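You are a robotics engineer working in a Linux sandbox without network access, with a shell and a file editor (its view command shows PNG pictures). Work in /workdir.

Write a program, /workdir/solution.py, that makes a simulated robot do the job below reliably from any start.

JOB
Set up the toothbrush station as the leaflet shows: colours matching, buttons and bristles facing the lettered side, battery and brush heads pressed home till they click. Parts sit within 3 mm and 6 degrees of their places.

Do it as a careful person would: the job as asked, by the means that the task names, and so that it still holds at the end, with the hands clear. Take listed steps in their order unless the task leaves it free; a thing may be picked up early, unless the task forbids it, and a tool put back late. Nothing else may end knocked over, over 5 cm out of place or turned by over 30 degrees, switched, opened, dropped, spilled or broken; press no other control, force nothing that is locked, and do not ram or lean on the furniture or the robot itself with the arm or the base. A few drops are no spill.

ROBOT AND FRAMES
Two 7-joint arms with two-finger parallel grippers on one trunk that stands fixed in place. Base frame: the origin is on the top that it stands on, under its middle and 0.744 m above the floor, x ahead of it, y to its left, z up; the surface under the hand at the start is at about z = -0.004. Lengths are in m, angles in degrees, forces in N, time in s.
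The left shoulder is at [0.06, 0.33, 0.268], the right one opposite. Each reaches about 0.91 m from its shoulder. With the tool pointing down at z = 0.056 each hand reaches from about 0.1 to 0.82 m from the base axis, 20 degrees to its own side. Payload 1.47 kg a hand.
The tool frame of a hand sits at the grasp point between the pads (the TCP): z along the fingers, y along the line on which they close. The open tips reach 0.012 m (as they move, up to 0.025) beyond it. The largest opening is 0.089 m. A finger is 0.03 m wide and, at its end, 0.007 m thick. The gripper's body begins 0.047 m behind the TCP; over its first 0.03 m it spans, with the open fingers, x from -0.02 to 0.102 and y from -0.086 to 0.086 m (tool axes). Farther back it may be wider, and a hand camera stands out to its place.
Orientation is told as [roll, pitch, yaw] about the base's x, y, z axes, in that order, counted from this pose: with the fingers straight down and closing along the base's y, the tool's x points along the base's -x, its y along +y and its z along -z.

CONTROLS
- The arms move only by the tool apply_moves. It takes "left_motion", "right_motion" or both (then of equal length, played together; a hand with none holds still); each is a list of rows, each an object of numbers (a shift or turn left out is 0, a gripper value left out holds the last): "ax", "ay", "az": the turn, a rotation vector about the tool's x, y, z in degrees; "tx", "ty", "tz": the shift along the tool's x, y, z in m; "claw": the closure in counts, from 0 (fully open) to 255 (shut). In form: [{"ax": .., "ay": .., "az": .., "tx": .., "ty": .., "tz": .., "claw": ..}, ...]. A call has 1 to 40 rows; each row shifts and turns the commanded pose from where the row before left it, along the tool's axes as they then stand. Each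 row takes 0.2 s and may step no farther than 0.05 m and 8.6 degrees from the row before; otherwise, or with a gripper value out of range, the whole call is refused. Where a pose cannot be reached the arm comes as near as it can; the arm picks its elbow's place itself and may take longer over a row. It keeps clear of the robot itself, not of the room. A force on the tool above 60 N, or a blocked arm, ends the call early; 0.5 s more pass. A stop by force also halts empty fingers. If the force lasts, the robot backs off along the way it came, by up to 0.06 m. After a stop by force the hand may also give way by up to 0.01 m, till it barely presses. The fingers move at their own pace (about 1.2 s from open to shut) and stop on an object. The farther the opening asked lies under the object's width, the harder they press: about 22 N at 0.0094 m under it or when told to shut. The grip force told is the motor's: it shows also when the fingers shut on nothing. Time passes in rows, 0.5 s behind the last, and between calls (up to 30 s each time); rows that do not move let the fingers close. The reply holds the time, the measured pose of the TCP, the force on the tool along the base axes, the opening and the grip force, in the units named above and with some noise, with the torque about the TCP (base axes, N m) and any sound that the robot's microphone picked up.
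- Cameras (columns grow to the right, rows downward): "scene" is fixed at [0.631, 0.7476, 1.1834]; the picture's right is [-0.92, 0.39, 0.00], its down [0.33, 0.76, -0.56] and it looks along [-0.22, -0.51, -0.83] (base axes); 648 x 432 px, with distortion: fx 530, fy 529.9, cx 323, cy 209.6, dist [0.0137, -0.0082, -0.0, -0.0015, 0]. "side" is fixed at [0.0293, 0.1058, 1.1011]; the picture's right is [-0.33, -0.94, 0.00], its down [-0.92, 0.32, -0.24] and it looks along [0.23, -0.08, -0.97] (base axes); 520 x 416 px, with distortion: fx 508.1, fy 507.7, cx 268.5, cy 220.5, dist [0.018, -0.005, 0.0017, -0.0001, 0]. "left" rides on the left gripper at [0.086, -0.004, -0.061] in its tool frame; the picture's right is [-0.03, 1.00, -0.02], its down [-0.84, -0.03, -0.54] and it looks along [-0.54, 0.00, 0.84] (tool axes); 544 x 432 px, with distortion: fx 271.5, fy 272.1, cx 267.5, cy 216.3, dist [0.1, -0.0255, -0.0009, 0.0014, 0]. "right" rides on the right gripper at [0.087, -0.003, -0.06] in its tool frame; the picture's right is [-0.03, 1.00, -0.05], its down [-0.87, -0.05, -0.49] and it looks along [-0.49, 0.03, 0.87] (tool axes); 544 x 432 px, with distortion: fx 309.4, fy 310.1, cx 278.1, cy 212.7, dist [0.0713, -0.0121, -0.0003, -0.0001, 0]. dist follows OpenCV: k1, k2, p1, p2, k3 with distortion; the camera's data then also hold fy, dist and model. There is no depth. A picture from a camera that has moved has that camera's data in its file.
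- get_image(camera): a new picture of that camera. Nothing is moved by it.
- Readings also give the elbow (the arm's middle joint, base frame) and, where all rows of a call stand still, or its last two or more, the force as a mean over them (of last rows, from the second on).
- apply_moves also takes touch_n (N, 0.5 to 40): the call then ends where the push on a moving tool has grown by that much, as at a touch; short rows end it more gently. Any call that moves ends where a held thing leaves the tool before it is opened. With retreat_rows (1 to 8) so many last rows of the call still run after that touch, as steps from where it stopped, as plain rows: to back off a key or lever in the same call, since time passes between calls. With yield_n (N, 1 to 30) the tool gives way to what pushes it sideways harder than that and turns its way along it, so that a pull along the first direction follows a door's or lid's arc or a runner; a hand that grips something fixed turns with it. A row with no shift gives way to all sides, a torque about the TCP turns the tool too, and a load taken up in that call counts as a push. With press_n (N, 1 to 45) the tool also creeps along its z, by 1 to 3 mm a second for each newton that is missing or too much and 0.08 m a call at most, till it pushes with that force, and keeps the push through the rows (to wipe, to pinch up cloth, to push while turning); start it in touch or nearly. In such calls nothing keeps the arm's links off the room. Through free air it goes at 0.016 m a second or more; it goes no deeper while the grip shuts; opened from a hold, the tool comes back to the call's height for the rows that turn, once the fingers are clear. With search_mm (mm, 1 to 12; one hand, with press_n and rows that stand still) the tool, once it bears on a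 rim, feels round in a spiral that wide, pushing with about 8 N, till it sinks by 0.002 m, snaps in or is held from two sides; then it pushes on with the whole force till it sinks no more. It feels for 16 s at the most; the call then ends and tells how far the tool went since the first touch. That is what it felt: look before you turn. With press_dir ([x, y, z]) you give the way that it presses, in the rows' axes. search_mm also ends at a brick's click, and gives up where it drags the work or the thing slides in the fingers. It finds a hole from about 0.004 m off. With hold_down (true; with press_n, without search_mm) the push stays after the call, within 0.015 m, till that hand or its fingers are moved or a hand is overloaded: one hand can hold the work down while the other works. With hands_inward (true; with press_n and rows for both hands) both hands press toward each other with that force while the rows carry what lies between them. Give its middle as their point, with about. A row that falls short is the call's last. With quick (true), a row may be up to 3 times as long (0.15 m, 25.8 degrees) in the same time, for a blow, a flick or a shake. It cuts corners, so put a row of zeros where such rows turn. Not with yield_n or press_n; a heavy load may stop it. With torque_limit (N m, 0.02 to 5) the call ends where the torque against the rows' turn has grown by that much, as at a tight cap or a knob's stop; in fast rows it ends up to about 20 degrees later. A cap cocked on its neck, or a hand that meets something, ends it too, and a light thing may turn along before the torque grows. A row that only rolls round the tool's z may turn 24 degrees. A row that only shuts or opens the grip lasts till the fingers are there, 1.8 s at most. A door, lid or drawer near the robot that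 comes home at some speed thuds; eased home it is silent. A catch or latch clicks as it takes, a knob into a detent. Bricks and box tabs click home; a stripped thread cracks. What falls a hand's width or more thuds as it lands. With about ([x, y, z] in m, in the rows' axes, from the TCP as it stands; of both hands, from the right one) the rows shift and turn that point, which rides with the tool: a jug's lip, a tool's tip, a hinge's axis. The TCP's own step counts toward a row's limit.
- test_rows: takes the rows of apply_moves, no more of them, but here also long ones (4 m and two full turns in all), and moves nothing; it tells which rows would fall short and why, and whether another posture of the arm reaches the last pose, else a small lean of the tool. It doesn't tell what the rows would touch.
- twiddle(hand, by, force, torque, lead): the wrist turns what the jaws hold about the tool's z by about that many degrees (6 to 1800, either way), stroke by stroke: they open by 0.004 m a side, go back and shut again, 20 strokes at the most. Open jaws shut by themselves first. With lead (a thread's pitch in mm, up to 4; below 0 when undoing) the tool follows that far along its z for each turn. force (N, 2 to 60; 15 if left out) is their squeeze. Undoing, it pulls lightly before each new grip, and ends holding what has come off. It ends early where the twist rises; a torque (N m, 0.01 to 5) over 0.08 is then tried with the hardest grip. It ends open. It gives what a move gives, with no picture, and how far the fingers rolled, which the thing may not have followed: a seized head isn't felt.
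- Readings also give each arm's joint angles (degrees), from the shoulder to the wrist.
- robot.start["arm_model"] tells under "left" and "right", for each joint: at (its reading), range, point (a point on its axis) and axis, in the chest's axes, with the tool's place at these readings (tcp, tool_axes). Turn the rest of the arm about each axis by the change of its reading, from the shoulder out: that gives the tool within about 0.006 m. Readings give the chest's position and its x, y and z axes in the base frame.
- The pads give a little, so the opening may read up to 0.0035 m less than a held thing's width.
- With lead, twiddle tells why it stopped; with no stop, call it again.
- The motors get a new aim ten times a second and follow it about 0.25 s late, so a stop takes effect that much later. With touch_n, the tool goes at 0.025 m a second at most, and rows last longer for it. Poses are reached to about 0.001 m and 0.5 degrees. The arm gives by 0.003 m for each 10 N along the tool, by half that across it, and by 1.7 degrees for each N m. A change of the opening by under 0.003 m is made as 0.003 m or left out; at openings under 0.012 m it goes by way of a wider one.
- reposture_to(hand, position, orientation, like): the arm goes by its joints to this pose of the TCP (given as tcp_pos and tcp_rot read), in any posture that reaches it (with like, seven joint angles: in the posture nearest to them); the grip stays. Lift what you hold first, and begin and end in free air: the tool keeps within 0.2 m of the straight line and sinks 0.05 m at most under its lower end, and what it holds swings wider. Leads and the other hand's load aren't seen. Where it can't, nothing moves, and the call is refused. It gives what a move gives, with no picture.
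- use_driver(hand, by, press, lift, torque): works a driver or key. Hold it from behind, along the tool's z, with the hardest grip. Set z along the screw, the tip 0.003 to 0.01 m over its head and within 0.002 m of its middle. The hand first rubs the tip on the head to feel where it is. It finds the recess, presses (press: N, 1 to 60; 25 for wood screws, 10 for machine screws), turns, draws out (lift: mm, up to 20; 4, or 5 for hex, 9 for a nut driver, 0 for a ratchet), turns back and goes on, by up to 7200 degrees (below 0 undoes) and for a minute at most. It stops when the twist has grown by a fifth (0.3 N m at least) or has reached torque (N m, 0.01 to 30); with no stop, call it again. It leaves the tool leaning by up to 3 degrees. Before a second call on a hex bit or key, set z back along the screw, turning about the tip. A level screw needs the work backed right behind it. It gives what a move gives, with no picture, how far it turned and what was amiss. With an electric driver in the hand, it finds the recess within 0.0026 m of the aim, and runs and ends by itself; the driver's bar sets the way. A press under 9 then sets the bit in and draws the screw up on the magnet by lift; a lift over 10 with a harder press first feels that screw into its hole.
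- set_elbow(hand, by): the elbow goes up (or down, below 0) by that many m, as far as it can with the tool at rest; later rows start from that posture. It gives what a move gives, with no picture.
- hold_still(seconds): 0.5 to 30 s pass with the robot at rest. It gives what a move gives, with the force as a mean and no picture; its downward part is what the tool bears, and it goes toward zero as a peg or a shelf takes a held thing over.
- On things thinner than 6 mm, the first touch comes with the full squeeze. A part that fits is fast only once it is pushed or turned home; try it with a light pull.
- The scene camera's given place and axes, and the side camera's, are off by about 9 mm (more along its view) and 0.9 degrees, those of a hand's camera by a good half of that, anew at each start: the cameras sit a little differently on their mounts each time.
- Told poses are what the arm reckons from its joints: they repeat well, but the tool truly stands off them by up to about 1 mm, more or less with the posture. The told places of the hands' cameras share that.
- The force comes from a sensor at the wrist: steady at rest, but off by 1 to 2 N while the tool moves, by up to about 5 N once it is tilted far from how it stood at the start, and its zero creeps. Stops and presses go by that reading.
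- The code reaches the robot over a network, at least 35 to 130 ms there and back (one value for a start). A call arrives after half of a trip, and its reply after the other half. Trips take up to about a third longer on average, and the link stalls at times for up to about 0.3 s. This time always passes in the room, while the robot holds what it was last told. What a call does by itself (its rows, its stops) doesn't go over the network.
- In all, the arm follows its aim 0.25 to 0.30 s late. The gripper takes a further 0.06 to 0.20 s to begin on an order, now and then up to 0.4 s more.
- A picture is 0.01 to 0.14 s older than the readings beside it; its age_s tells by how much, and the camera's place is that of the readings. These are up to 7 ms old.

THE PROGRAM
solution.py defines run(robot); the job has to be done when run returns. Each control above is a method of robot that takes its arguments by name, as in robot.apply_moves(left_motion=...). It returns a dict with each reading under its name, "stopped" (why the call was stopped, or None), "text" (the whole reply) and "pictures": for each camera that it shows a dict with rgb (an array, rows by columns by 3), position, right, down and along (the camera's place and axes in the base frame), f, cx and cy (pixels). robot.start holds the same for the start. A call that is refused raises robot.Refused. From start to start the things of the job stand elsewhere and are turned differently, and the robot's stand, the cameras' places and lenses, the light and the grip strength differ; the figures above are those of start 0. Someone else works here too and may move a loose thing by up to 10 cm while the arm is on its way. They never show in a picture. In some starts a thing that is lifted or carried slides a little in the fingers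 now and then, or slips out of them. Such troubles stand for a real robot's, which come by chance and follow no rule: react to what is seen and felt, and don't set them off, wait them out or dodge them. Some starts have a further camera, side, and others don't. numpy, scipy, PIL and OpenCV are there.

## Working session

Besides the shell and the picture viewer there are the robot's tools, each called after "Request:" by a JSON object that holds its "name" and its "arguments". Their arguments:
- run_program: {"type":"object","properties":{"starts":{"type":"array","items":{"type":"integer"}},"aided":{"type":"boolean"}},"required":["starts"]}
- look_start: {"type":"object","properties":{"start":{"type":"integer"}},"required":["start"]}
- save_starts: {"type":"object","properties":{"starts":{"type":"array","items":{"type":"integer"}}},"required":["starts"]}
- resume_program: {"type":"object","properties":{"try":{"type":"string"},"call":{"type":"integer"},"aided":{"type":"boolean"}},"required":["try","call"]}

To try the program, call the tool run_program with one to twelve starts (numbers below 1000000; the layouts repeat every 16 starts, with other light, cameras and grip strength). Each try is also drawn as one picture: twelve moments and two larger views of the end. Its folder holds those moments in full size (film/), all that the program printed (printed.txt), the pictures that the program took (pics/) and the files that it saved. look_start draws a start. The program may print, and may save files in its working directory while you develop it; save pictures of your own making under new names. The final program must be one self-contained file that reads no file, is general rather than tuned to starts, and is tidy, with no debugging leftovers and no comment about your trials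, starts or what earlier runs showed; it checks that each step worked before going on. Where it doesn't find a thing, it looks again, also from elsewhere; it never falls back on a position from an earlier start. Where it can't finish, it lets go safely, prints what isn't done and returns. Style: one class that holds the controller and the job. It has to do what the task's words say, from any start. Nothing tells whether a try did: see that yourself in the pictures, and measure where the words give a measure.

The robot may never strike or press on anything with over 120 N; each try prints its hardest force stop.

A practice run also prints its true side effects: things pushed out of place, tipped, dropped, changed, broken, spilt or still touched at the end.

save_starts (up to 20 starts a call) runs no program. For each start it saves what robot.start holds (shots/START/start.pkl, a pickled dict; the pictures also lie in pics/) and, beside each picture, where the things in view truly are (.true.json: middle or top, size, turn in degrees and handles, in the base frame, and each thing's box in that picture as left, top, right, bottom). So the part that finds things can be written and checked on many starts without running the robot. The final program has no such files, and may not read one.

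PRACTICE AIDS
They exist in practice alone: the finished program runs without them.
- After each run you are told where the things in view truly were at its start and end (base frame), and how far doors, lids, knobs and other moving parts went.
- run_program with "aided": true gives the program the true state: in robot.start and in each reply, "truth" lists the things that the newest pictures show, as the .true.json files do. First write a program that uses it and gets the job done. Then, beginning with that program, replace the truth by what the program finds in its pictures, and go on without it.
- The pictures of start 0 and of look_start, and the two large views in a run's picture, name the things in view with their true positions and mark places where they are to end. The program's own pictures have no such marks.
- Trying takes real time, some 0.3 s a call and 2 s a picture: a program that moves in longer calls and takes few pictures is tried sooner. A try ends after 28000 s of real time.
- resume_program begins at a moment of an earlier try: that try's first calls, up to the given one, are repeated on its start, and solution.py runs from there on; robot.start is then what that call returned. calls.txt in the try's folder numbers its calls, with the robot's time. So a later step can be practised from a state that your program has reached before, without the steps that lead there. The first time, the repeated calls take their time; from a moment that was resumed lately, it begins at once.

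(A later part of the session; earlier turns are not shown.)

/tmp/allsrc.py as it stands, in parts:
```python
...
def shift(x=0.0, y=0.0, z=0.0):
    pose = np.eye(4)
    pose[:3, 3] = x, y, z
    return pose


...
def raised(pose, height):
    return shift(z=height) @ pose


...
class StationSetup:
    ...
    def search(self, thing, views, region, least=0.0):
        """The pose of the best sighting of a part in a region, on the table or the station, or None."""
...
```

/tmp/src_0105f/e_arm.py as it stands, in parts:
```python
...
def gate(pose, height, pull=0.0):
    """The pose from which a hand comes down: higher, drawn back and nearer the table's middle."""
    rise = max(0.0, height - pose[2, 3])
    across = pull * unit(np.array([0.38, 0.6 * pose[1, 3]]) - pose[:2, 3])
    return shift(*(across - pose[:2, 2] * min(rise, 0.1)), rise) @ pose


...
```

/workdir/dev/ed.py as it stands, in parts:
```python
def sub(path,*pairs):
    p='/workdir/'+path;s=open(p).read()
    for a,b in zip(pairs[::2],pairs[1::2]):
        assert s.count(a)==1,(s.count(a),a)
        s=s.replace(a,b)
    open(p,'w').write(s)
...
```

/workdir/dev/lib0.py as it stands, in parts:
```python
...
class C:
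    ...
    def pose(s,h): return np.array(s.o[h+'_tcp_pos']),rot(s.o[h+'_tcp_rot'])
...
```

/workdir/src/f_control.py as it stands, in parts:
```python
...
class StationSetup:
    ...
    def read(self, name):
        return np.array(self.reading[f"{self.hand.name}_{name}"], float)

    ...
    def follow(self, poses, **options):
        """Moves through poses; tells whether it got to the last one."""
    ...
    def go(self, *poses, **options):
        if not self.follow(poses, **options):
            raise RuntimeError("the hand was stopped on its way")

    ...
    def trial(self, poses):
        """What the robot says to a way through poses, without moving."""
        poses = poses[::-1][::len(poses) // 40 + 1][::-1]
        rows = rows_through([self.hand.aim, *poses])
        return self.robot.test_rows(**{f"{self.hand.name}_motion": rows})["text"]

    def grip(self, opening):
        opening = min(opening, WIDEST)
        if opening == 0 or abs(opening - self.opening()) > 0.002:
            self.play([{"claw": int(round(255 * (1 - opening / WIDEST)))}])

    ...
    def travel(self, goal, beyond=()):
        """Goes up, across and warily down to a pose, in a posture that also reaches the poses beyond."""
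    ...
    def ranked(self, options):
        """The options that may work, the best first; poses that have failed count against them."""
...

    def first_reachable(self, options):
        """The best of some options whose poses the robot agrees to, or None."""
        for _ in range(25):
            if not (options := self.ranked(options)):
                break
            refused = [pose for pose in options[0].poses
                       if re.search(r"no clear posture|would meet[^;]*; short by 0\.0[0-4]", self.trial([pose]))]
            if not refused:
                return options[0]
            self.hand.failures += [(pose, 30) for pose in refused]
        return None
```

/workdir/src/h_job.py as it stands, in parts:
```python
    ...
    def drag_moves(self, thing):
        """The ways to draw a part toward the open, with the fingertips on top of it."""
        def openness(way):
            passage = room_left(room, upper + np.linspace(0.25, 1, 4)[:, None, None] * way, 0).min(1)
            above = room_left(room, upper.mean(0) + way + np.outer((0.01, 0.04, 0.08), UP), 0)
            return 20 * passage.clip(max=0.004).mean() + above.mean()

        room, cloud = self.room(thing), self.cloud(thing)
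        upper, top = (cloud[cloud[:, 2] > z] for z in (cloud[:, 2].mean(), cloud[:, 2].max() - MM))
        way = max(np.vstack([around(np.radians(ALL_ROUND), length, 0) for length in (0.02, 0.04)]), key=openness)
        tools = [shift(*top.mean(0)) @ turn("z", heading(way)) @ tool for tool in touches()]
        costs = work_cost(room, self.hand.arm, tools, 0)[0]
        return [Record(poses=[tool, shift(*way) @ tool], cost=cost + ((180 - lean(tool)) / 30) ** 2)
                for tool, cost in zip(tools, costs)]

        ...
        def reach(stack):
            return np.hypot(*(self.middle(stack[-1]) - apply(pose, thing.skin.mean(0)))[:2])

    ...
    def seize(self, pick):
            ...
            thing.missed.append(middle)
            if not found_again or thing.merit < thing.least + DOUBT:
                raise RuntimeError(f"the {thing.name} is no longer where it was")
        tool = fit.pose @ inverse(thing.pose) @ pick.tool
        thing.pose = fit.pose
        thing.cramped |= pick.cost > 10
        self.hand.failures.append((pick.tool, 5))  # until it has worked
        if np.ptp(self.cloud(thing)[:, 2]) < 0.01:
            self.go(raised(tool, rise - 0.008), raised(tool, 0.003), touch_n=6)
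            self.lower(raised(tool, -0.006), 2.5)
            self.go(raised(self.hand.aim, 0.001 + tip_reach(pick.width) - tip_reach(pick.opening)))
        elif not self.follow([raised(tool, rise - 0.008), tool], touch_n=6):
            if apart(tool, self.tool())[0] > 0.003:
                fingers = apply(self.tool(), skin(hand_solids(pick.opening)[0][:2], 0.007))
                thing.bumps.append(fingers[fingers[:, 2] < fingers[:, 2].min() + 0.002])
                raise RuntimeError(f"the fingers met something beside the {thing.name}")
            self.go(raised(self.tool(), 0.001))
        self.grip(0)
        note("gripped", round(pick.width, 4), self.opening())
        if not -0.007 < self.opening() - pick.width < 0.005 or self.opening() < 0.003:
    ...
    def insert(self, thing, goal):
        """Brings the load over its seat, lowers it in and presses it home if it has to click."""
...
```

```bash
cd /workdir && sed -n 290,540p src/h_job.py
```

```text
            self.lower(raised(aim, -0.003), 4)
            gap = self.tool()[2, 3] - tool[2, 3]
            note("GAP", thing.name, (along, across), round(gap * 1000, 1))
            if gap < thing.inside * self.scale or self.clicked:
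                if gap > 0.002 and not thing.clicks:
                    self.lower(raised(self.hand.aim, -gap - 0.003), 5)
                return True
        return False

    def feel_round(self, thing, tool):
        """Bears lightly on a rim and feels round for the way in; tells whether the load sank in."""
        self.play([{"tx": 0.0}] * 8, press_n=8, search_mm=4, press_dir=(-self.hand.aim[2, :3]).tolist())
        self.arrived(self.tool())
        note("GAP2", thing.name, ((self.tool() - tool)[:3, 3] * 1000).round(1))
        return self.tool()[2, 3] - tool[2, 3] < thing.inside * self.scale or self.clicked

    def press_home(self, thing, tool):
        """Presses straight down, ever harder, till a part clicks or the tool is past a pose."""
        first, start, rest = self.hand.aim, self.tool(), self.read("wrist_force")
        for _ in range(25):
            force = self.read("wrist_force") - rest
            if self.clicked or force[2] > FIRM or self.tool()[2, 3] < tool[2, 3] - 0.005:
                break
            aside = force[:2] * GIVE / 2 - (self.tool() - start)[:2, 3]
            aim = shift(*aside, -min((FIRM + 4 - force[2]) * GIVE, 0.003)) @ self.hand.aim
            self.play(rows_through([self.hand.aim, aim]))
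            self.hand.aim = self.tool() if self.reading["stopped"] else aim
        note("PRESS", self.clicked, (self.read("wrist_force") - rest).round(), ((self.tool() - tool)[:3, 3] * 1000).round(1))
        is_home = not self.load and force[2] > FIRM and abs(self.tool()[2, 3] - tool[2, 3]) < 0.002
        thing.clicked = self.clicked or is_home
        self.follow([raised(first, self.tool()[2, 3] - first[2, 3])])

    def press_on_top(self, thing):
        """Presses a part home with the shut fingertips."""
        top = apply(self.seat_of(thing, thing.pose), UP * thing.skin[:, 2].max() * self.scale)
        yaw = heading(-self.hand.aim[:3, 0])
        turns = np.array(list(itertools.product((0, -90, 90, 180), (0, -15, 15))))
        tools = [tool_pose(top, yaw + spin, pitch) @ shift(z=-tip_reach(0)) for spin, pitch in turns]
        costs = work_cost(self.room(thing), self.hand.arm, tools, 0)[0] + np.abs(turns) @ (0.01, 0.2)
        tool = tools[costs.argmin()]
        self.travel(raised(tool, 0.03), [tool])
        self.grip(0)
        self.clicked = False
        self.lower(raised(tool, -0.003), 3)
        self.press_home(thing, tool)
        self.go(raised(tool, 0.03))

    def insert(self, thing, goal):
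        """Brings the load over its seat, lowers it in and presses it home if it has to click."""
        hover = thing.entry * self.scale + 0.011
        tool = goal @ inverse(self.load.pose)
        self.travel(raised(tool, hover), [tool])
        self.clicked = False
        for offsets in PECKS:
            tool = self.align(thing)
            if apart(raised(tool, hover), self.tool())[0] > 0.0025:
                self.go(raised(tool, hover))
                tool = self.align(thing)
            if self.peck(thing, tool, offsets) or (offsets is PECKS[-1] and self.feel_round(thing, tool)):
                break
            self.go(raised(self.hand.aim, 0.008), raised(tool, hover))
        else:
            raise RuntimeError(f"the {thing.name} does not go in")
        if thing.clicks:
            self.press_home(thing, tool)
        self.let_go()

    def straighten(self, thing):
        """Turns a seated handle till it faces the front; if it has its head, then by that."""
        held = next((other for other in self.parts if other.clicked and other.carrier == thing.name), thing)
        change = placed(self.seat_of(thing, thing.pose), thing.pose[:3, 3]) @ inverse(thing.pose)
        pick = self.first_reachable(self.picks(held, self.room(held)))
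        if pick is None:
            raise RuntimeError(f"there is no room to turn the {thing.name}")
        self.seize(pick)
        self.go(change @ self.hand.aim)
        self.let_go()

    # ------------------------------------------------------------ checking

    def judge(self, views, thing):
        """Finds a part on its seat in some views and tells whether it is down in it."""
        thing.done = True  # so that it is fitted along with its carrier
        self.refit(views, self.base, (2, 2, 0, 0, 0, 0.5))
        if thing.carrier != "base":
            self.refit(views, self.things[thing.carrier], (1, 1, 0, 0, 0, 0))
        seat = self.seats(thing)[0]
        first = faced([self.uncovered(view, thing, seat) for view in views], thing, seat, self.scale)
        starts = [first, raised(first, thing.entry / 3), raised(first, thing.entry)]
        starts += [seat @ turn("z", yaw) for yaw in range(30, 360, 30) if thing.spins == OPPOSITE]
        fits = [self.fit(views, thing, start, (1.5, 1.5, 2, 1, 1, 6 * (thing.twins != ALL_ROUND)))
                for start in starts]
        fit = max(fits, key=lambda fit: fit.quality + 0.05 * (fit is fits[0]))
        if fit.quality < 0.4 and not thing.clicked:
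            starts = [raised(seat, 0.004) @ turn("z", toward) @ turn("y", slant) @ turn("z", -toward)
                      for slant in (10, 20, 30) for toward in range(0, 360, 30)]
            askew = best_fit(self.fit(views, thing, start, (2, 2, 2, 5, 5, 0)) for start in starts)
            fit = askew if askew.quality > max(0.53, fit.quality + 0.2) else fit
        off = (fit.pose - seat)[:3, 3]
        note("CHECK", thing.name, round(fit.quality, 2), (off * 1000).round(1), round(lean(fit.pose), 1), round(wrap(heading(fit.pose[:3, 0]) - heading(seat[:3, 0])), 1))
        if fit.quality < 0.33:
            thing.pose = shift(*seat[:2, 3] + 0.01, self.level)
            return False
        proud = off[2] > (0.0025 if thing.clicks else 0.004)
        is_down = np.hypot(*off[:2]) < 0.0028 and lean(fit.pose) < 4 and not proud
        thing.pose = placed(squared(fit.pose), (*fit.pose[:2, 3], seat[2, 3])) if is_down else fit.pose
        return is_down

    def inspect(self, thing):
        """Looks whether a part is home, in doubt a second time; tells how far it is turned amiss."""
        views = []
        for farther in (0.0, 0.04):
            thing.pose = self.seats(thing)[0]
            views += self.close_views(thing, farther)
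            thing.done = self.judge(views, thing) and thing.clicked == thing.clicks
            if thing.clicked and not thing.done:
                thing.pose, thing.done = self.seats(thing)[0], True
            amiss = apart(thing.pose, self.seat_of(thing, thing.pose))[1]
            off_front = min(abs(wrap(heading(apply(inverse(thing.pose), view.pose[:3, 3])) + 90)) for view in views)
            allowed = 3.5 + 2.5 * ramp(off_front, 35, 50)  # from the side, a turn is seen less well
            if thing.done and (amiss < allowed or thing.spins != ALL_ROUND or len(thing.twins) > 1):
                return 0.0
        return amiss * thing.done

    def check(self, thing):
        """Inspects a part; in its seat it is turned to the front or pressed home, if need be."""
        for _ in range(2):
            amiss = self.inspect(thing)
            gap = (thing.pose - self.seats(thing)[0])[2, 3]
            if amiss:
                self.straighten(thing)
            elif thing.clicks and not thing.clicked and self.on_seat(thing, thing.pose) and gap < thing.inside:
                self.press_on_top(thing)
            else:
                return
        thing.done = self.inspect(thing) < 6 and thing.done

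    def review(self):
        """Finds the station again and checks what stands loose on it."""
        middle = apply(self.base.pose, UP * 0.03)
        self.use_nearer(middle)
        yaw = heading(-self.hand.aim[:3, 0])
        views = [self.look_at(middle, 0.38, yaw + spin, 20) for spin in (0, 60, -60)]
        self.refit(views, self.base, (6, 6, 0, 0, 0, 3), [find_base(views, self.level)])
        for thing in self.parts:
            if thing.done and thing.carrier == "base" and not thing.clicked:
                self.check(thing)
        self.upset, self.finished = False, not self.undone()

    # ------------------------------------------------------------ the job

    def free_hand(self):
        """After a step has gone wrong: puts any load down in the open and lifts the hand."""
        if self.load:
            self.go(raised(self.hand.aim, np.clip(0.3 - self.hand.aim[2, 3], 0.001, 0.04)))
            thing, room = self.load.thing, self.room()
            thing.pose = self.hand.aim @ self.load.pose
            hold = Record(tool=self.hand.aim, width=self.load.width, cost=0, roll=self.read("joint angles")[6])
            move = self.first_reachable(
                self.moves(thing, room, [hold], self.free_places(thing, room, levelled(thing))))
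            self.set_down(move.goal if move else self.load.origin)
        else:
            self.grip(self.opening() + 0.012)
            self.follow([raised(self.hand.aim, np.clip(0.3 - self.hand.aim[2, 3], 0.001, 0.06))])

    def recover(self, thing):
        """Finds a part that has fallen, and takes it off the station if it lies there."""
        if thing.pose is not None and self.by_station(thing, 0.12):
            self.upset = True
            if self.on_seat(thing, thing.pose):
                self.check(thing)
        if not self.on_seat(thing, thing.pose):
            self.locate(thing)
        if self.by_station(thing, 0) and not self.on_seat(thing, thing.pose):
            self.make_room(thing)
        else:
            self.dropped = None

    def move_on(self, thing):
        """Finds a part and makes the next move toward its seat."""
        if not self.on_seat(thing, thing.pose):
            self.locate(thing)
        if self.on_seat(thing, thing.pose):
            self.check(thing)
            if thing.done or not self.on_seat(thing, thing.pose):
                return
        elif thing.spins == OPPOSITE and lean(thing.pose) < 45:
            self.face_bristles(thing)
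        move = self.best_move(self.home_moves, thing)
        if move is None or (move.cost > 8 and self.blockers(thing, thing.pose)):
            self.make_room(thing)
            return
        self.take(move)
        self.insert(thing, move.goal)
        self.check(thing)

    def doubt(self):
        """Where steps keep failing, the sighting may be wrong: has the part sought anew."""
        for thing in [self.dropped] if self.dropped else self.undone()[:1]:
            if thing.pose is not None and not self.load and 0 < thing.merit < thing.least + 1.5 * DOUBT:
                thing.missed.append(self.middle(thing))
                thing.pose, thing.last_seen = None, []

    def undone(self):
        return [thing for thing in self.parts if not thing.done]

    def step(self):
        """Does the next thing that is to do."""
        keep_state(self)
        if self.trouble:
            self.free_hand()
            self.trouble = None
        if not self.ready:
            self.get_ready()
        elif self.dropped:
            self.recover(self.dropped)
        elif self.upset or not self.undone():
            self.review()
        else:
            self.move_on(self.undone()[0])

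    def attempt(self, action):
        try:
            action()
        except (RuntimeError, ValueError, self.robot.Refused) as trouble:
            note("TROUBLE", trouble, where())
            self.trouble = str(trouble)

    def run(self):
        fewest, fruitless = len(self.parts), 0
        while not self.finished and fruitless < PATIENCE:
            self.variation = (0, 0, 1, -1, 0.5, -0.5)[fruitless % 6]
            self.attempt(self.step)
            fruitless += 1
            if self.trouble and self.ready and fruitless % 5 == 4:
                self.doubt()
            if len(self.undone()) < fewest:
                fewest, fruitless, self.guard = len(self.undone()), 0, {}
        if self.undone():
            print("Not done:", ", ".join(thing.name for thing in self.undone()), f"({self.trouble})")
        elif not self.finished:
            print(f"Not done: the last look at the station ({self.trouble})")
        if self.trouble:
            self.attempt(self.free_hand)
        self.attempt(self.park)


def run(robot):
    StationSetup(robot).run()
```

```bash
cd /workdir && ls runs | tail -12; cat dev/reach.py; sed -n 1,45p src/g_seeing.py
```

```text
025_start60
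025_start61
025_start62
025_start63
026_start15
026_start25
026_start31
026_start9
027_start9
028_start0
028_start10
029_start9

def _job_run(self):
    self.get_ready()
    rng = _S.rng
    for case in range(21):
        name, d, side = [("timer", .088, -1), ("blue collar", .084, -1), ("floss", .095, -1), ("battery", .11, -1), ("blue collar", .094, -1), ("floss", .11, -1), ("blue collar", .105, -1)][case % 7]
        real = self.things[name]; angle = rng.uniform(-60, 60) if side else rng.uniform(-45, 45); yaw = rng.uniform(-90, 90)
        spot = np.array([.06 * abs(side), .33 * side, self.level]) + around(np.radians(angle), d, 0)
        thing = altered(real, name="ghost", pose=shift(*spot) @ turn("z", yaw + angle), bumps=[], missed=[])
        if min(np.hypot(*(self.cloud(o)[:, :2] - spot[:2]).T).min() for o in self.others()) < 0.05: continue
        self.things["ghost"] = thing; result = []; self.guard = {}
        for hand in self.hands.values(): hand.failures = []
        if side: self.use("left" if side > 0 else "right")
        for _ in range(6):
            try:
                self.travel(self.viewing(np.array([.25, .2 * (side or self.hand.arm.side), 0]), 0.35, -90 * self.hand.arm.side, 10))
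                pick = self.best_move(self.aside_moves, thing)
                if pick is None:
                    result.append("none")
                    if thing.cramped:
                        move = self.best_move(self.drag_moves, thing)
                        if not move: break
                        first, last = move.poses; result.append(f"drag c{move.cost:.0f} lean{180 - lean(first):.0f}")
                        self.grip(0); self.travel(raised(first, 0.01) @ shift(z=-0.02), [first, last]); self.hand.failures.append((first, 5))
                        self.go(raised(first, .002), raised(last, .002), touch_n=4); result.append("OK"); self.go(raised(last, .03)); break
                    thing.cramped = True; continue
                result.append(f"{self.hand.name[0]} c{pick.cost:.0f} p{pick.pitch} y{wrap(heading(-pick.tool[:3, 0]) - angle):.0f}")
                rise = self.cloud(thing)[:, 2].max() - apply(pick.tool, UP * tip_reach(pick.width))[2] + 0.02
                self.grip(pick.opening); self.travel(raised(pick.tool, rise), [pick.tool])
                self.hand.failures.append((pick.tool, 5))
                self.follow([raised(pick.tool, 0.003)], touch_n=6)
                if apart(raised(pick.tool, 0.003), self.tool())[0] > 0.002: raise RuntimeError("short")
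                self.go(raised(pick.tool, rise)); result.append("OK"); break
            except RuntimeError as e:
                result.append(str(e)[-12:]); self.follow([raised(self.hand.aim, 0.04)])
        note("CASE", name, d, side, "at", round(angle), "yaw", round(yaw), *result)
        del self.things["ghost"]
    self.park()
StationSetup.run = _job_run
    # ------------------------------------------------------------ seeing

    def viewing(self, point, far, yaw, tilt):
        """The pose of the tool whose camera sees a point from so far, tilted off the vertical."""
        pose = tool_pose((0, 0, 0), yaw, 28 - tilt)
        sight = self.hand.mount[:3, 3] + far * turn("y", -28)[:3, 2]
        return placed(pose, point - apply(pose, sight))

    def look_at(self, point, far, yaw, tilt, thing=None):
        """A view of a point from as near to the wanted place as there is room for."""
        options = np.array(list(itertools.product(
            far + np.array([0, 0.06, 0.13, 0.22]), yaw + np.arange(-180, 180, 20),
            {tilt, max(tilt - 15, 0), max(tilt - 30, 0), tilt + 15})))
        poses = np.array([self.viewing(point, *option) for option in options])
        room = self.room()
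        cost = (np.sum(((options - (far, yaw, tilt)) / (0.12, 60, 22)) ** 2, 1)
                + hand_cost(room, poses, WIDEST, 0.045) + arm_cost(room, self.hand.arm, poses)[0])
        if thing:
            eyes = (poses @ self.hand.mount)[:, None, :3, 3]
            hiding = self.room(thing, self.base, self.things[thing.carrier])
            for along in np.array([-0.5, 0, 0.5]) * thing.length * (lean(thing.pose) > 45):
                target = point + along * thing.pose[:3, 2]
                rays = target + unit(eyes - target) * np.arange(0.03, 0.2, 0.01)[:, None]
                cost += ramp(room_left(hiding, rays, 0).min(1), 0.018, 0.006)
        cost -= cost.min()
        best = self.first_reachable([Record(poses=[pose], cost=cost) for pose, cost in zip(poses, cost)])
        if best is None:
            raise RuntimeError("there is no place to look from")
        self.travel(best.poses[0])
        self.grip(WIDEST)
        return self.look()

    def uncovered(self, view, thing, pose=None):
        """A view without the other parts: all of them, or those that may hide a part at a pose."""
        clear, eye = view.clear.copy(), view.pose[:2, 3]
        for other in self.others(thing, self.base):
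            if pose is None or thing is self.base or (
                    other.name != thing.carrier
                    and np.hypot(*other.pose[:2, 3] - eye) < np.hypot(*pose[:2, 3] - eye) - 0.005):
                blank(view, clear, self.cloud(other)[other.skin[:, 2] >= other.done * other.entry], 2)
        if self.load and self.load.thing is not thing:
            blank(view, clear, apply(view.tool @ self.load.pose, self.load.thing.skin * self.scale), 3)
        return altered(view, clear=clear)

    def deck_view(self, view, thing):
```

```bash
cd /workdir && cat src/e_arm.py
```

```text
# ---------------------------------------------------------------- hand and arm

WIDEST = 0.0887
PAD = 0.016  # half the width of a finger
GIVE = 0.0003  # how far the arm yields to a newton, at least
FIRM = 48  # the hardest press, in newtons
# Where a part is tried that meets a rim: along and across the fingers, in mm.
PECKS = (((0, 0), (-1.3, 0), (1.3, 0), (0, -1.2), (0, 1.2)),
         ((0, 0), (-1.2, -1.1), (1.2, 1.1), (-1.2, 1.1), (1.2, -1.1), (-2.6, 0), (2.6, 0)),
         ((0, 0),))


def tip_reach(opening):
    """How far the fingertips reach beyond the TCP; they swing on 55 mm links."""
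    return 0.0252 - 0.055 + np.sqrt(0.055 ** 2 - (opening / 2 - 0.009) ** 2)


def hand_solids(opening):
    """The fingers and the body of a hand, in its tool frame."""
    g, t = opening / 2 / MM, tip_reach(opening) / MM
    fingers = [block(UNSEEN, (-x, x), (s * (g + near), s * (g + far)), (t - back, t - front))
               for x, near, far, front, back in ((16, 0, 7, 0, 42), (9, 0, 14, 10, 50),
                                                 (15, 0, 19, 39, 62), (8, 15, 33, 50, 72),
                                                 (8, 30, 50, 60, 92)) for s in (-1, 1)]
    body = [block(UNSEEN, (-27, 27), (-52, 52), (-110, -46)),
            block(UNSEEN, (-59, -25), (-17, 17), (-120, -81)),
            block(UNSEEN, (68, 114), (-19, 19), (-100, -56)),
            block(UNSEEN, (30, 80), (-12, 12), (-125, -88)),
            block(UNSEEN, (-44, 44), (-50, 50), (-290, -85))]
    return fingers, body


def hand_balls(opening):
    """Balls that fill a hand: their middles, their radii and which belong to the fingers."""
    fingers, body = hand_solids(opening)
    rows = []
    for solid in fingers + body:
        radius = solid.half.min() if solid is body[-1] else min(solid.half.min(), 0.013)
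        axes = [np.linspace(-h, h, int(np.ceil(1.15 * h / radius)) + 1) for h in solid.half - radius]
        rows += [(*(solid.at + middle), radius, any(solid is f for f in fingers))
                 for middle in itertools.product(*axes)]
    rows = np.array(rows)
    return rows[:, :3], rows[:, 3], rows[:, 4] > 0


def make_arm(start, hand):
    model = start["arm_model"][hand]
    chest = shift(*start["chest position"])
    chest[:3, :3] = np.transpose(start["chest axes"])
    tool = shift(*model["tcp"])
    tool[:3, :3] = np.transpose(model["tool_axes"])
    return Record(side=SIDES[hand], at=np.array(model["at"]), range=np.array(model["range"]),
                  points=apply(chest, model["point"]), tool=chest @ tool,
                  axes=unit(np.array(model["axis"]) @ chest[:3, :3].T))


def arm_frames(arm, joints):
    """The joints' axes and points and the tool's pose, for rows of joint angles."""
    frame = np.tile(np.eye(4), (len(joints), 1, 1))
    axes, points = [], []
    for axis, point, angles in zip(arm.axes, arm.points, np.radians(joints - arm.at).T):
        axes.append(frame[:, :3, :3] @ axis)
        points.append(frame[:, :3, :3] @ point + frame[:, :3, 3])
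        step = np.tile(np.eye(4), (len(joints), 1, 1))
        step[:, :3, :3] = Rotation.from_rotvec(np.outer(angles, axis)).as_matrix()
        step[:, :3, 3] = point - step[:, :3, :3] @ point
        frame = frame @ step
    return np.stack(axes, 1), np.stack(points, 1), frame @ arm.tool


def postures(arm, poses):
    """Joint angles with the elbow on top for tool poses, the joints' points and the misses."""
    bearing = heading((poses[:, :3, 3] - 0.25 * poses[:, :3, 2] - arm.points[0]).T)
    joints = np.tile([0.0, -30, 0, 120, 0, 80, 0], (len(poses), 1))
    joints[:, 0] = -arm.side * bearing
    joints[:, 6] = arm.side * wrap(heading(poses[:, :3, 1].T) + 90 - bearing)
    for index in range(20):
        axes, points, tools = arm_frames(arm, joints)
        turns = Rotation.from_matrix(poses[:, :3, :3] @ tools[:, :3, :3].transpose(0, 2, 1))
        error = np.hstack([poses[:, :3, 3] - tools[:, :3, 3], 0.3 * turns.as_rotvec()])
        rates = np.dstack([np.cross(axes, tools[:, None, :3, 3] - points), 0.3 * axes])
        if index == 10:
            joints[:, 6] = wrap(joints[:, 6])
        wish = joints * [1, 1, 0, 1, 1, 1, 1]
        wish[:, 6] = wish[:, 6].clip(*(arm.range[6] + [10, -10]))
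        pull = np.where(wish != joints, 0.05 * (index >= 10), 0.0)
        pull[:, 2] = 2e-4
        step = np.linalg.solve(rates @ rates.transpose(0, 2, 1) + (pull + 3e-4)[..., None] * np.eye(7),
                               rates @ error[..., None] + (pull * np.radians(wish - joints))[..., None])
        joints += np.degrees(step[..., 0] / np.maximum(1, np.abs(step).max(1) / 0.45))
    return joints, points, np.linalg.norm(error, axis=1)


def shortfall(gaps_left, wished):
    """The cost of a gap: none from the wished size on, and forbidding where there is none."""
    return 4 * np.clip(1 - gaps_left / wished, 0, None) ** 2 + 20 * (gaps_left < 0)


def room_left(room, points, radii):
    return room.tree.query(points, distance_upper_bound=0.12)[0].clip(max=0.12) - radii


def hand_cost(room, poses, opening, finger_gap=0.008):
    """How tight it is for a hand at each of some poses."""
    middles, radii, is_finger = hand_balls(opening)
    points = middles @ poses[:, :3, :3].transpose(0, 2, 1) + poses[:, None, :3, 3]
    free = room_left(room, points, radii)
    above = np.minimum(free, points[..., 2] - radii - room.level) - 0.004
    return shortfall(free[:, is_finger].min(1), finger_gap) + shortfall(above[:, ~is_finger].min(1), 0.025)


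def arm_cost(room, arm, poses):
    """How awkward each of some poses is for the arm, and the wrist's roll there."""
    joints, points, miss = postures(arm, poses)
    forearm = np.stack([points[:, 3] + t * (points[:, 4] - points[:, 3]) for t in (0, 0.5, 0.75, 1)], 1)
    free = np.minimum(room_left(room, forearm, 0.052), forearm[..., 2] - 0.06 - room.level).min(1)
    spare = np.minimum(joints - arm.range[:, 0], arm.range[:, 1] - joints).min(1)
    bent = np.minimum(joints[:, 5] - 2, 160 - joints[:, 5])
    cost = (shortfall(free, 0.035) + shortfall(spare - 2, 20) / 2 + shortfall(bent, 25) / 2
            + shortfall(joints[:, 3] - 12, 30) + ramp(joints[:, 1], -65, -85)
            + (joints[:, 2] / 40) ** 2 + (joints[:, 4] / 70) ** 2 + 30 * (miss > 0.006))
    return cost, joints[:, 6]


def work_cost(room, arm, poses, opening):
    """The cost of working at each of some poses, with the way up from there, and the wrist's roll."""
    poses = np.array(poses)
    above = raised(poses, 0.04)
    away = np.array([gate(pose, pose[2, 3] + 0.08) for pose in above])
    cost, roll = arm_cost(room, arm, poses)
    tightness = np.max([hand_cost(room, p, opening) for p in (poses, above, away)], axis=0)
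    return tightness + np.maximum(cost, arm_cost(room, arm, away)[0]), roll


def points_down(tool):
    """Tells whether a pose of the tool will do to put something down."""
    return lean(tool) > 117 and abs(tool[2, 1]) < 0.2


def gate(pose, height, pull=0.0):
    """The pose from which a hand comes down: higher, drawn back and nearer the table's middle."""
    rise = max(0.0, height - pose[2, 3])
    across = pull * unit(np.array([0.38, 0.6 * pose[1, 3]]) - pose[:2, 3])
    return shift(*(across - pose[:2, 2] * min(rise, 0.1)), rise) @ pose


def within_reach(arm, pose):
    """A pose, drawn toward the shoulder if the arm would be too stretched there."""
    inward = unit((arm.points[0] - pose[:3, 3]) * [1, 1, 0])
    trials = np.array([shift(*pull * inward) @ pose for pull in np.arange(0, 0.3, 0.015)])
    joints, _, miss = postures(arm, trials)
    return trials[np.argmax((miss < 0.003) & (joints[:, 3] > 42))]


def swing(arm, first, last, spin):
    """Poses that lead round the shoulder from one pose to another, turning by about spin."""
    yaw = heading(last[:3, 1]) - heading(first[:3, 1])
    yaw = spin + wrap(yaw - spin)
    tilt = untwist(inverse(first) @ turn("z", -yaw) @ last)
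    start, end = (np.array([np.hypot(*p[:2]), heading(p), p[2]])
                  for p in (first[:3, 3] - arm.points[0], last[:3, 3] - arm.points[0]))
    length = np.linalg.norm((end - start) * [1, np.radians(max(start[0], end[0])), 1])
    count = int(max(length / 0.044, np.hypot(yaw, np.degrees(np.linalg.norm(tilt[3:]))) / 7.9)) + 1
    poses = []
    for t in np.arange(1, count + 1) / count:
        radius, bearing, z = start + t * (end - start)
        poses.append(placed(turn("z", t * yaw) @ first @ twist(t * tilt),
                            arm.points[0] + around(np.radians(bearing), radius, z)))
    return poses


def rows_through(poses):
    steps = [untwist(inverse(first) @ second) for first, second in zip(poses, poses[1:])]
    return [dict(zip(("tx", "ty", "tz", "ax", "ay", "az"), map(float, (*s[:3], *np.degrees(s[3:])))))
            for s in steps]


def touches():
    """Poses of the tool, upright or leaning, whose shut fingertips rest on the origin."""
    corners = [(x, y, tip_reach(0)) for x in (-0.015, 0.015) for y in (-0.007, 0.007)]
    eighths = range(0, 360, 45)
    for (slant, toward), yaw in itertools.product([(0, 0), *itertools.product((15, 30, 45), eighths)], eighths):
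        tool = turn("z", toward) @ turn("y", slant) @ tool_pose((0, 0, 0), yaw)
        tips = apply(tool, corners)
        yield placed(tool, -tips[tips[:, 2] < tips[:, 2].min() + MM].mean(0))


def grasps(thing, scale, hold, dip=0.008, edge=0.0):
    """Ways to take a thing where it is, with the fingertips at this height on it.

    If it lies, they dip so far under its axis; at half its length it may be taken endwise.
    It is held so far toward the pads' edge.
    """
    pose = placed(levelled(thing), thing.pose[:3, 3])
    points, spot = apply(pose, thing.skin * scale), apply(pose, UP * hold * scale)
    floor, height = points[:, 2].min(), np.ptp(points[:, 2])
    if lean(pose) < 45 or lean(pose) > 135:
        yaws = heading(pose[:3, 1]) + np.array(thing.spins)
    else:
        floor = max(floor, apply(thing.pose, thing.skin * scale)[:, 2].min() - thing.pose[2, 2] * hold * scale)
        spot[2] = max(floor + 0.002, spot[2] - dip)
        yaws = heading(pose[:3, 2]) + np.array(SQUARE if hold == thing.length / 2 else OPPOSITE)
    for yaw in yaws:
        local = apply(inverse(shift(*spot) @ turn("z", yaw)), points)
        width = np.ptp(local[(np.abs(local[:, 0]) < PAD) & (local[:, 2] > -0.003), 1])
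        for pitch in (0, -15, 15, -30, 30, -36, 42, 53) if width < WIDEST - 0.009 else ():
            tool = tool_pose(spot, yaw, pitch)
            slope = tool[2, 0]
            lack = floor + 0.0015 + PAD * abs(slope) - spot[2]
            aside = np.clip(lack / max(abs(slope), 0.01), 0, 0.01) * np.sign(pitch * 1.0)
            lift = max(0, lack - aside * slope)
            tool = thing.pose @ inverse(pose) @ raised(tool @ shift(x=aside), lift)
            tool = shift(*edge * np.cross(tool[:3, 1], UP)) @ tool
            yield Record(tool=tool @ shift(z=-tip_reach(width)), width=width, pitch=pitch,
                         spin=wrap(yaw - heading(pose[:3, 1])), hold=hold, loss=lift / height)
```

```bash
cd /workdir && cp -r src /tmp/src_0105g && cat dev/ed.py | head -30 && python - <<'E'
import sys; sys.path.insert(0,'dev')
from ed import *
p='src/f_control.py'
s=open(p).read()
a=s.index("    def first_reachable")
s=s[:a]+'''    def refuses(self, pose):
        return re.search(r"no clear posture|would meet[^;]*; short by 0\\.0[0-4]", self.trial([pose]))

    def first_reachable(self, options):
        """The best of some options whose poses the robot agrees to, with their opening; or None."""
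        for _ in range(25):
            if not (options := self.ranked(options)):
                break
            best, rises = options[0], [0]
            if hasattr(best, "opening"):
                self.grip(best.opening)
                rises.append(0.035)
            refused = [pose for pose in best.poses if any(self.refuses(raised(pose, rise)) for rise in rises)]
            if not refused:
                return best
            self.hand.failures += [(pose, 30) for pose in refused]
        return None
'''+("\n" if s.endswith("\n\n") else "")
open(p,'w').write(s)
sub('src/h_job.py','Record(poses=[tool, shift(*way) @ tool], cost=','Record(poses=[tool, shift(*way) @ tool], opening=0, cost=')
E
diff -r src /tmp/src_0105g; grep -n "^Record\|Record =" src/*.py | head -3; grep CASE runs/028_*/log.txt | cut -c1-200 | head -50
```

```text
def sub(path,*pairs):
    p='/workdir/'+path;s=open(p).read()
    for a,b in zip(pairs[::2],pairs[1::2]):
        assert s.count(a)==1,(s.count(a),a)
        s=s.replace(a,b)
    open(p,'w').write(s)
def between(path,start,end,new):
    p='/workdir/'+path;s=open(p).read()
    a=s.index(start);b=s.index(end,a+1)
    open(p,'w').write(s[:a]+new+s[b:])
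diff -r src/f_control.py /tmp/src_0105g/f_control.py
244,246d243
<     def refuses(self, pose):
<         return re.search(r"no clear posture|would meet[^;]*; short by 0\.0[0-4]", self.trial([pose]))
< 
248c245
<         """The best of some options whose poses the robot agrees to, with their opening; or None."""
---
>         """The best of some options whose poses the robot agrees to, or None."""
252,256c249,250
<             best, rises = options[0], [0]
<             if hasattr(best, "opening"):
<                 self.grip(best.opening)
<                 rises.append(0.035)
<             refused = [pose for pose in best.poses if any(self.refuses(raised(pose, rise)) for rise in rises)]
---
>             refused = [pose for pose in options[0].poses
>                        if re.search(r"no clear posture|would meet[^;]*; short by 0\.0[0-4]", self.trial([pose]))]
258c252
<                 return best
---
>                 return options[0]
diff -r src/h_job.py /tmp/src_0105g/h_job.py
115c115
<         return [Record(poses=[tool, shift(*way) @ tool], opening=0, cost=cost + ((180 - lean(tool)) / 30) ** 2)
---
>         return [Record(poses=[tool, shift(*way) @ tool], cost=cost + ((180 - lean(tool)) / 30) ** 2)
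runs/028_start0/log.txt:[188 314] CASE timer 0.088 -1 at 24 yaw -63 r c4 p-36 y177 ach its goal l c5 p-36 y177 ach its goal none l c17 p53 y-18 OK
runs/028_start0/log.txt:[215 363] CASE blue collar 0.084 -1 at -10 yaw -15 none none
runs/028_start0/log.txt:[243 420] CASE floss 0.095 -1 at 13 yaw 34 none l c15 p42 y34 OK
runs/028_start0/log.txt:[270 498] CASE battery 0.11 -1 at 17 yaw 54 r c7 p-36 y-126 ach its goal r c9 p42 y54 OK
runs/028_start0/log.txt:[373 721] CASE blue collar 0.094 -1 at 36 yaw -55 l c16 p-36 y170 ach its goal l c18 p53 y-10 ach its goal l c19 p53 y-25 ach its goal r c16 p-36 y170 ach its goal r c17 p-36 y
runs/028_start0/log.txt:[444 914] CASE floss 0.11 -1 at -19 yaw -29 l c5 p-36 y-119 ach its goal r c8 p42 y61 ach its goal none r c5 p-36 y151 short r c5 p-36 y151 short r c5 p-36 y151 short
runs/028_start0/log.txt:[545 1172] CASE blue collar 0.105 -1 at -7 yaw 29 l c8 p-30 y-151 ach its goal l c10 p-30 y-166 ach its goal l c15 p53 y29 ach its goal l c15 p53 y44 ach its goal r c13 p-36 y-
runs/028_start0/log.txt:[591 1242] CASE timer 0.088 -1 at 21 yaw 42 none l c18 p53 y-18 OK
runs/028_start0/log.txt:[616 1273] CASE blue collar 0.084 -1 at -57 yaw 57 none none
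runs/028_start0/log.txt:[626 1314] CASE battery 0.11 -1 at 29 yaw 21 r c7 p-36 y-159 OK
runs/028_start0/log.txt:[726 1580] CASE blue collar 0.094 -1 at 29 yaw -18 l c10 p-30 y177 ach its goal r c13 p-36 y177 ach its goal r c16 p-36 y162 ach its goal r c20 p53 y-3 g on its way l c17 p53 y
runs/028_start0/log.txt:[743 1629] CASE blue collar 0.105 -1 at 4 yaw 7 l c8 p-30 y-173 OK
runs/028_start0/log.txt:[808 1686] CASE timer 0.088 -1 at -1 yaw -37 none none
runs/028_start0/log.txt:[854 1759] CASE blue collar 0.084 -1 at 2 yaw 64 l c19 p-30 y-161 ach its goal none none
runs/028_start0/log.txt:[866 1795] CASE floss 0.095 -1 at -50 yaw -7 r c6 p-36 y173 OK
runs/028_start0/log.txt:[989 1967] CASE blue collar 0.094 -1 at -4 yaw -57 r c16 p-36 y-162 ach its goal l c17 p53 y18 ach its goal l c19 p53 y33 ach its goal none l c12 p-30 y-177 ach its goal none
runs/028_start0/log.txt:[1001 1996] CASE floss 0.11 -1 at 27 yaw 59 r c4 p-36 y149 OK
runs/028_start10/log.txt:[154 258] CASE timer 0.088 -1 at 27 yaw 1 r c4 p-36 y-179 ach its goal r c6 p-36 y-164 OK
runs/028_start10/log.txt:[166 272] CASE blue collar 0.084 -1 at -38 yaw -70 none none
runs/028_start10/log.txt:[180 310] CASE floss 0.095 -1 at -5 yaw 87 l c14 p-15 y177 OK
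runs/028_start10/log.txt:[194 352] CASE battery 0.11 -1 at 14 yaw 2 r c3 p-36 y-178 OK
runs/028_start10/log.txt:[221 418] CASE blue collar 0.094 -1 at -54 yaw -72 r c14 p-36 y-177 ach its goal r c15 p-36 y168 OK
runs/028_start10/log.txt:[234 452] CASE floss 0.11 -1 at 54 yaw 69 r c4 p-36 y159 OK
runs/028_start10/log.txt:[246 488] CASE blue collar 0.105 -1 at 48 yaw 74 r c11 p-36 y179 OK
runs/028_start10/log.txt:[275 538] CASE timer 0.088 -1 at 39 yaw 0 l c10 p-36 y-180 OK
runs/028_start10/log.txt:[336 632] CASE blue collar 0.084 -1 at 54 yaw 30 r c17 p-36 y-180 ach its goal l c19 p-36 y-180 ach its goal none none
runs/028_start10/log.txt:[382 645] CASE floss 0.095 -1 at -23 yaw 16 none none
runs/028_start10/log.txt:[394 694] CASE battery 0.11 -1 at -32 yaw 18 none none drag c2 lean45 OK
runs/028_start10/log.txt:[468 811] CASE blue collar 0.094 -1 at -30 yaw -39 r c19 p-36 y141 ach its goal none r c16 p-36 y171 ach its goal none
runs/028_start10/log.txt:[480 839] CASE floss 0.11 -1 at 36 yaw -11 r c3 p-36 y169 OK
runs/028_start10/log.txt:[495 887] CASE blue collar 0.105 -1 at 38 yaw 47 l c8 p-30 y-178 OK
runs/028_start10/log.txt:[536 973] CASE timer 0.088 -1 at 48 yaw -61 r c6 p-36 y-166 ach its goal l c14 p-36 y164 OK
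runs/028_start10/log.txt:[584 1047] CASE blue collar 0.084 -1 at -55 yaw 30 r c18 p-36 y-180 ach its goal r c20 p-36 y165 ach its goal none none
runs/028_start10/log.txt:[594 1089] CASE floss 0.095 -1 at -53 yaw -48 r c9 p-36 y132 OK
runs/028_start10/log.txt:[607 1127] CASE battery 0.11 -1 at 17 yaw -72 r c6 p-36 y-162 OK
runs/028_start10/log.txt:[677 1226] CASE blue collar 0.094 -1 at -20 yaw 44 none r c16 p-36 y-166 ach its goal r c18 p-36 y149 ach its goal none
runs/028_start10/log.txt:[689 1256] CASE floss 0.11 -1 at 53 yaw -8 r c3 p-36 y172 OK
runs/028_start10/log.txt:[701 1297] CASE blue collar 0.105 -1 at 50 yaw -24 r c12 p-36 y-174 OK
```

```bash
cd /workdir && python - <<'E'
import sys; sys.path.insert(0,'dev')
from ed import *
sub('src/f_control.py','''            best, rises = options[0], [0]
            if hasattr(best, "opening"):
                self.grip(best.opening)
                rises.append(0.035)
            refused = [pose for pose in best.poses if any(self.refuses(raised(pose, rise)) for rise in rises)]
            if not refused:
                return best
''','''            if hasattr(options[0], "opening"):
                self.grip(options[0].opening)
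            if not (refused := list(filter(self.refuses, options[0].poses))):
                return options[0]
''')
sub('src/e_arm.py','''def within_reach(arm, pose):''','''def drawn_back(pose, rise):
    return gate(pose, pose[2, 3] + rise)


def within_reach(arm, pose):''','[gate(pose, pose[2, 3] + 0.08) for pose in above]','[drawn_back(pose, 0.08) for pose in above]')
sub('src/h_job.py','''        self.travel(raised(pick.tool, rise), [pick.tool])
''','''        over = drawn_back if self.refuses(raised(pick.tool, rise)) else raised
        self.travel(over(pick.tool, rise), [pick.tool])
''','self.go(raised(tool, rise - 0.008), raised(tool, 0.003), touch_n=6)','self.go(over(tool, rise - 0.008), raised(tool, 0.003), touch_n=6)',
'self.follow([raised(tool, rise - 0.008), tool], touch_n=6)','self.follow([over(tool, rise - 0.008), tool], touch_n=6)')
sub('dev/reach.py','self.grip(pick.opening); self.travel(raised(pick.tool, rise), [pick.tool])','''self.grip(pick.opening); over = drawn_back if self.refuses(raised(pick.tool, rise)) else raised
                result.append("D" if over is drawn_back else "V"); self.travel(over(pick.tool, rise), [pick.tool])''',
'self.go(raised(pick.tool, rise)); result.append("OK")','self.grip(pick.width); self.go(raised(pick.tool, 0.03)); result.append("OK")','result.append(str(e)[-12:])','result.append("X" if "reach" in str(e) else str(e)[-12:])')
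E
python dev/build.py && cat dev/reach.py >> solution.py && python -c "import ast;ast.parse(open('solution.py').read())"
```

```text
2208 lines
```

Request:
{"name": "run_program", "arguments": {"starts": [0,10], "aided": true}}

```text
start 0: the program ran to its end; ended at 2719 s after 1173 calls; force stops 0; side effects: grey table bin was pushed out of place; picture: runs/030_start0/film.png
truly, at the start (base frame, m): station base middle [0.304, 0.105, 0.018], turned 156.0 degrees; blue toothbrush handle middle [0.428, 0.335, 0.073], turned -89.0 degrees; blue brush collar middle [0.356, 0.303, 0.0], turned -144.0 degrees; pink toothbrush handle middle [0.3, 0.343, 0.073], turned -93.0 degrees; pink brush collar middle [0.397, 0.239, 0.0], turned -41.0 degrees; green toothbrush handle middle [0.364, 0.388, 0.073], turned -118.0 degrees; green brush collar middle [0.491, 0.422, 0.0], turned 120.0 degrees; floss box middle [0.554, -0.267, 0.018], turned 42.0 degrees; sand timer middle [0.5, 0.016, 0.034], turned -173.0 degrees; rinse cup middle [0.108, -0.197, 0.032], turned -134.0 degrees; brush head middle [0.357, -0.095, 0.044], turned -109.0 degrees; brush head middle [0.361, -0.162, 0.044], turned -73.0 degrees; brush head middle [0.346, -0.21, 0.044], turned -86.0 degrees; battery pack middle [0.351, -0.316, 0.007], turned 148.0 degrees; lid middle [0.73, -0.21, 0.263], turned -102.0 degrees; leaflet middle [0.663, 0.107, 0.127], turned -92.0 degrees
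truly, at the end (base frame, m): station base middle [0.304, 0.105, 0.018], turned 156.0 degrees; blue toothbrush handle middle [0.428, 0.335, 0.073], turned -89.0 degrees; blue brush collar middle [0.356, 0.303, 0.0], turned -144.0 degrees; pink toothbrush handle middle [0.3, 0.343, 0.073], turned -93.0 degrees; pink brush collar middle [0.397, 0.239, 0.0], turned -41.0 degrees; green toothbrush handle middle [0.364, 0.388, 0.073], turned -118.0 degrees; green brush collar middle [0.491, 0.422, 0.0], turned 120.0 degrees; floss box middle [0.554, -0.267, 0.018], turned 42.0 degrees; sand timer middle [0.5, 0.016, 0.034], turned -173.0 degrees; rinse cup middle [0.108, -0.197, 0.032], turned -134.0 degrees; brush head middle [0.357, -0.095, 0.044], turned -109.0 degrees; brush head middle [0.361, -0.162, 0.044], turned -73.0 degrees; brush head middle [0.346, -0.21, 0.044], turned -86.0 degrees; battery pack middle [0.351, -0.316, 0.007], turned 148.0 degrees; parts bin middle [0.347, -0.492, 0.064], turned -69.0 degrees; parts bin middle [0.402, 0.637, 0.064], turned -67.0 degrees

start 10: the program crashed; ended at 163 s after 100 calls; force stops 0; side effects: none; picture: runs/030_start10/film.png
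truly, at the start (base frame, m): station base middle [0.329, 0.063, 0.02], turned -90.0 degrees; blue toothbrush handle middle [0.452, 0.402, 0.078], turned -126.0 degrees; blue brush collar middle [0.228, 0.288, 0.001], turned 71.0 degrees; pink toothbrush handle middle [0.275, 0.257, 0.078], turned -75.0 degrees; green toothbrush handle middle [0.359, 0.339, 0.078], turned -119.0 degrees; green brush collar middle [0.469, 0.084, 0.001], turned -63.0 degrees; floss box middle [0.151, -0.092, 0.02], turned 143.0 degrees; sand timer middle [0.477, -0.254, 0.037], turned 34.0 degrees; rinse cup middle [0.537, -0.268, 0.035], turned 108.0 degrees; brush head middle [0.358, -0.174, 0.048], turned -81.0 degrees; brush head middle [0.344, -0.207, 0.048], turned -105.0 degrees; brush head middle [0.352, -0.251, 0.048], turned -76.0 degrees; battery pack middle [0.152, 0.004, 0.008], turned -33.0 degrees; lid middle [0.665, -0.318, 0.264], turned -46.0 degrees; laundry detergent middle [0.665, -0.318, 0.139], turned -46.0 degrees; leaflet middle [0.61, 0.067, 0.129], turned -90.0 degrees
truly, at the end (base frame, m): station base middle [0.27, 0.059, 0.02], turned -89.0 degrees; blue toothbrush handle middle [0.452, 0.402, 0.078], turned -126.0 degrees; blue brush collar middle [0.228, 0.288, 0.001], turned 71.0 degrees; pink toothbrush handle middle [0.275, 0.257, 0.078], turned -75.0 degrees; pink brush collar middle [0.125, 0.461, 0.001], turned -6.0 degrees; green toothbrush handle middle [0.359, 0.339, 0.078], turned -119.0 degrees; green brush collar middle [0.469, 0.084, 0.001], turned -63.0 degrees; floss box middle [0.151, -0.092, 0.02], turned 143.0 degrees; sand timer middle [0.477, -0.254, 0.037], turned 34.0 degrees; rinse cup middle [0.537, -0.268, 0.035],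 turned 108.0 degrees; brush head middle [0.358, -0.174, 0.048], turned -81.0 degrees; brush head middle [0.344, -0.207, 0.048], turned -105.0 degrees; brush head middle [0.352, -0.251, 0.048], turned -76.0 degrees; battery pack middle [0.152, 0.004, 0.008], turned -33.0 degrees; leaflet middle [0.61, 0.067, 0.129], turned -90.0 degrees; parts bin middle [0.386, -0.485, 0.059], turned -83.0 degrees
Traceback (most recent call last):
  File "solution.py", line 2203, in run
    try: job.run()
         ~~~~~~~^^
  File "solution.py", line 2211, in _job_run
    self.get_ready()
    ~~~~~~~~~~~~~~^^
  File "solution.py", line 1440, in get_ready
    self.calibrate_on(over + near, (5, 3, 2, 2))
    ~~~~~~~~~~~~~~~~~^^^^^^^^^^^^^^^^^^^^^^^^^^^
  File "solution.py", line 1413, in calibrate_on
    raise RuntimeError("the station base is not seen clearly")
RuntimeError: the station base is not seen clearly
```

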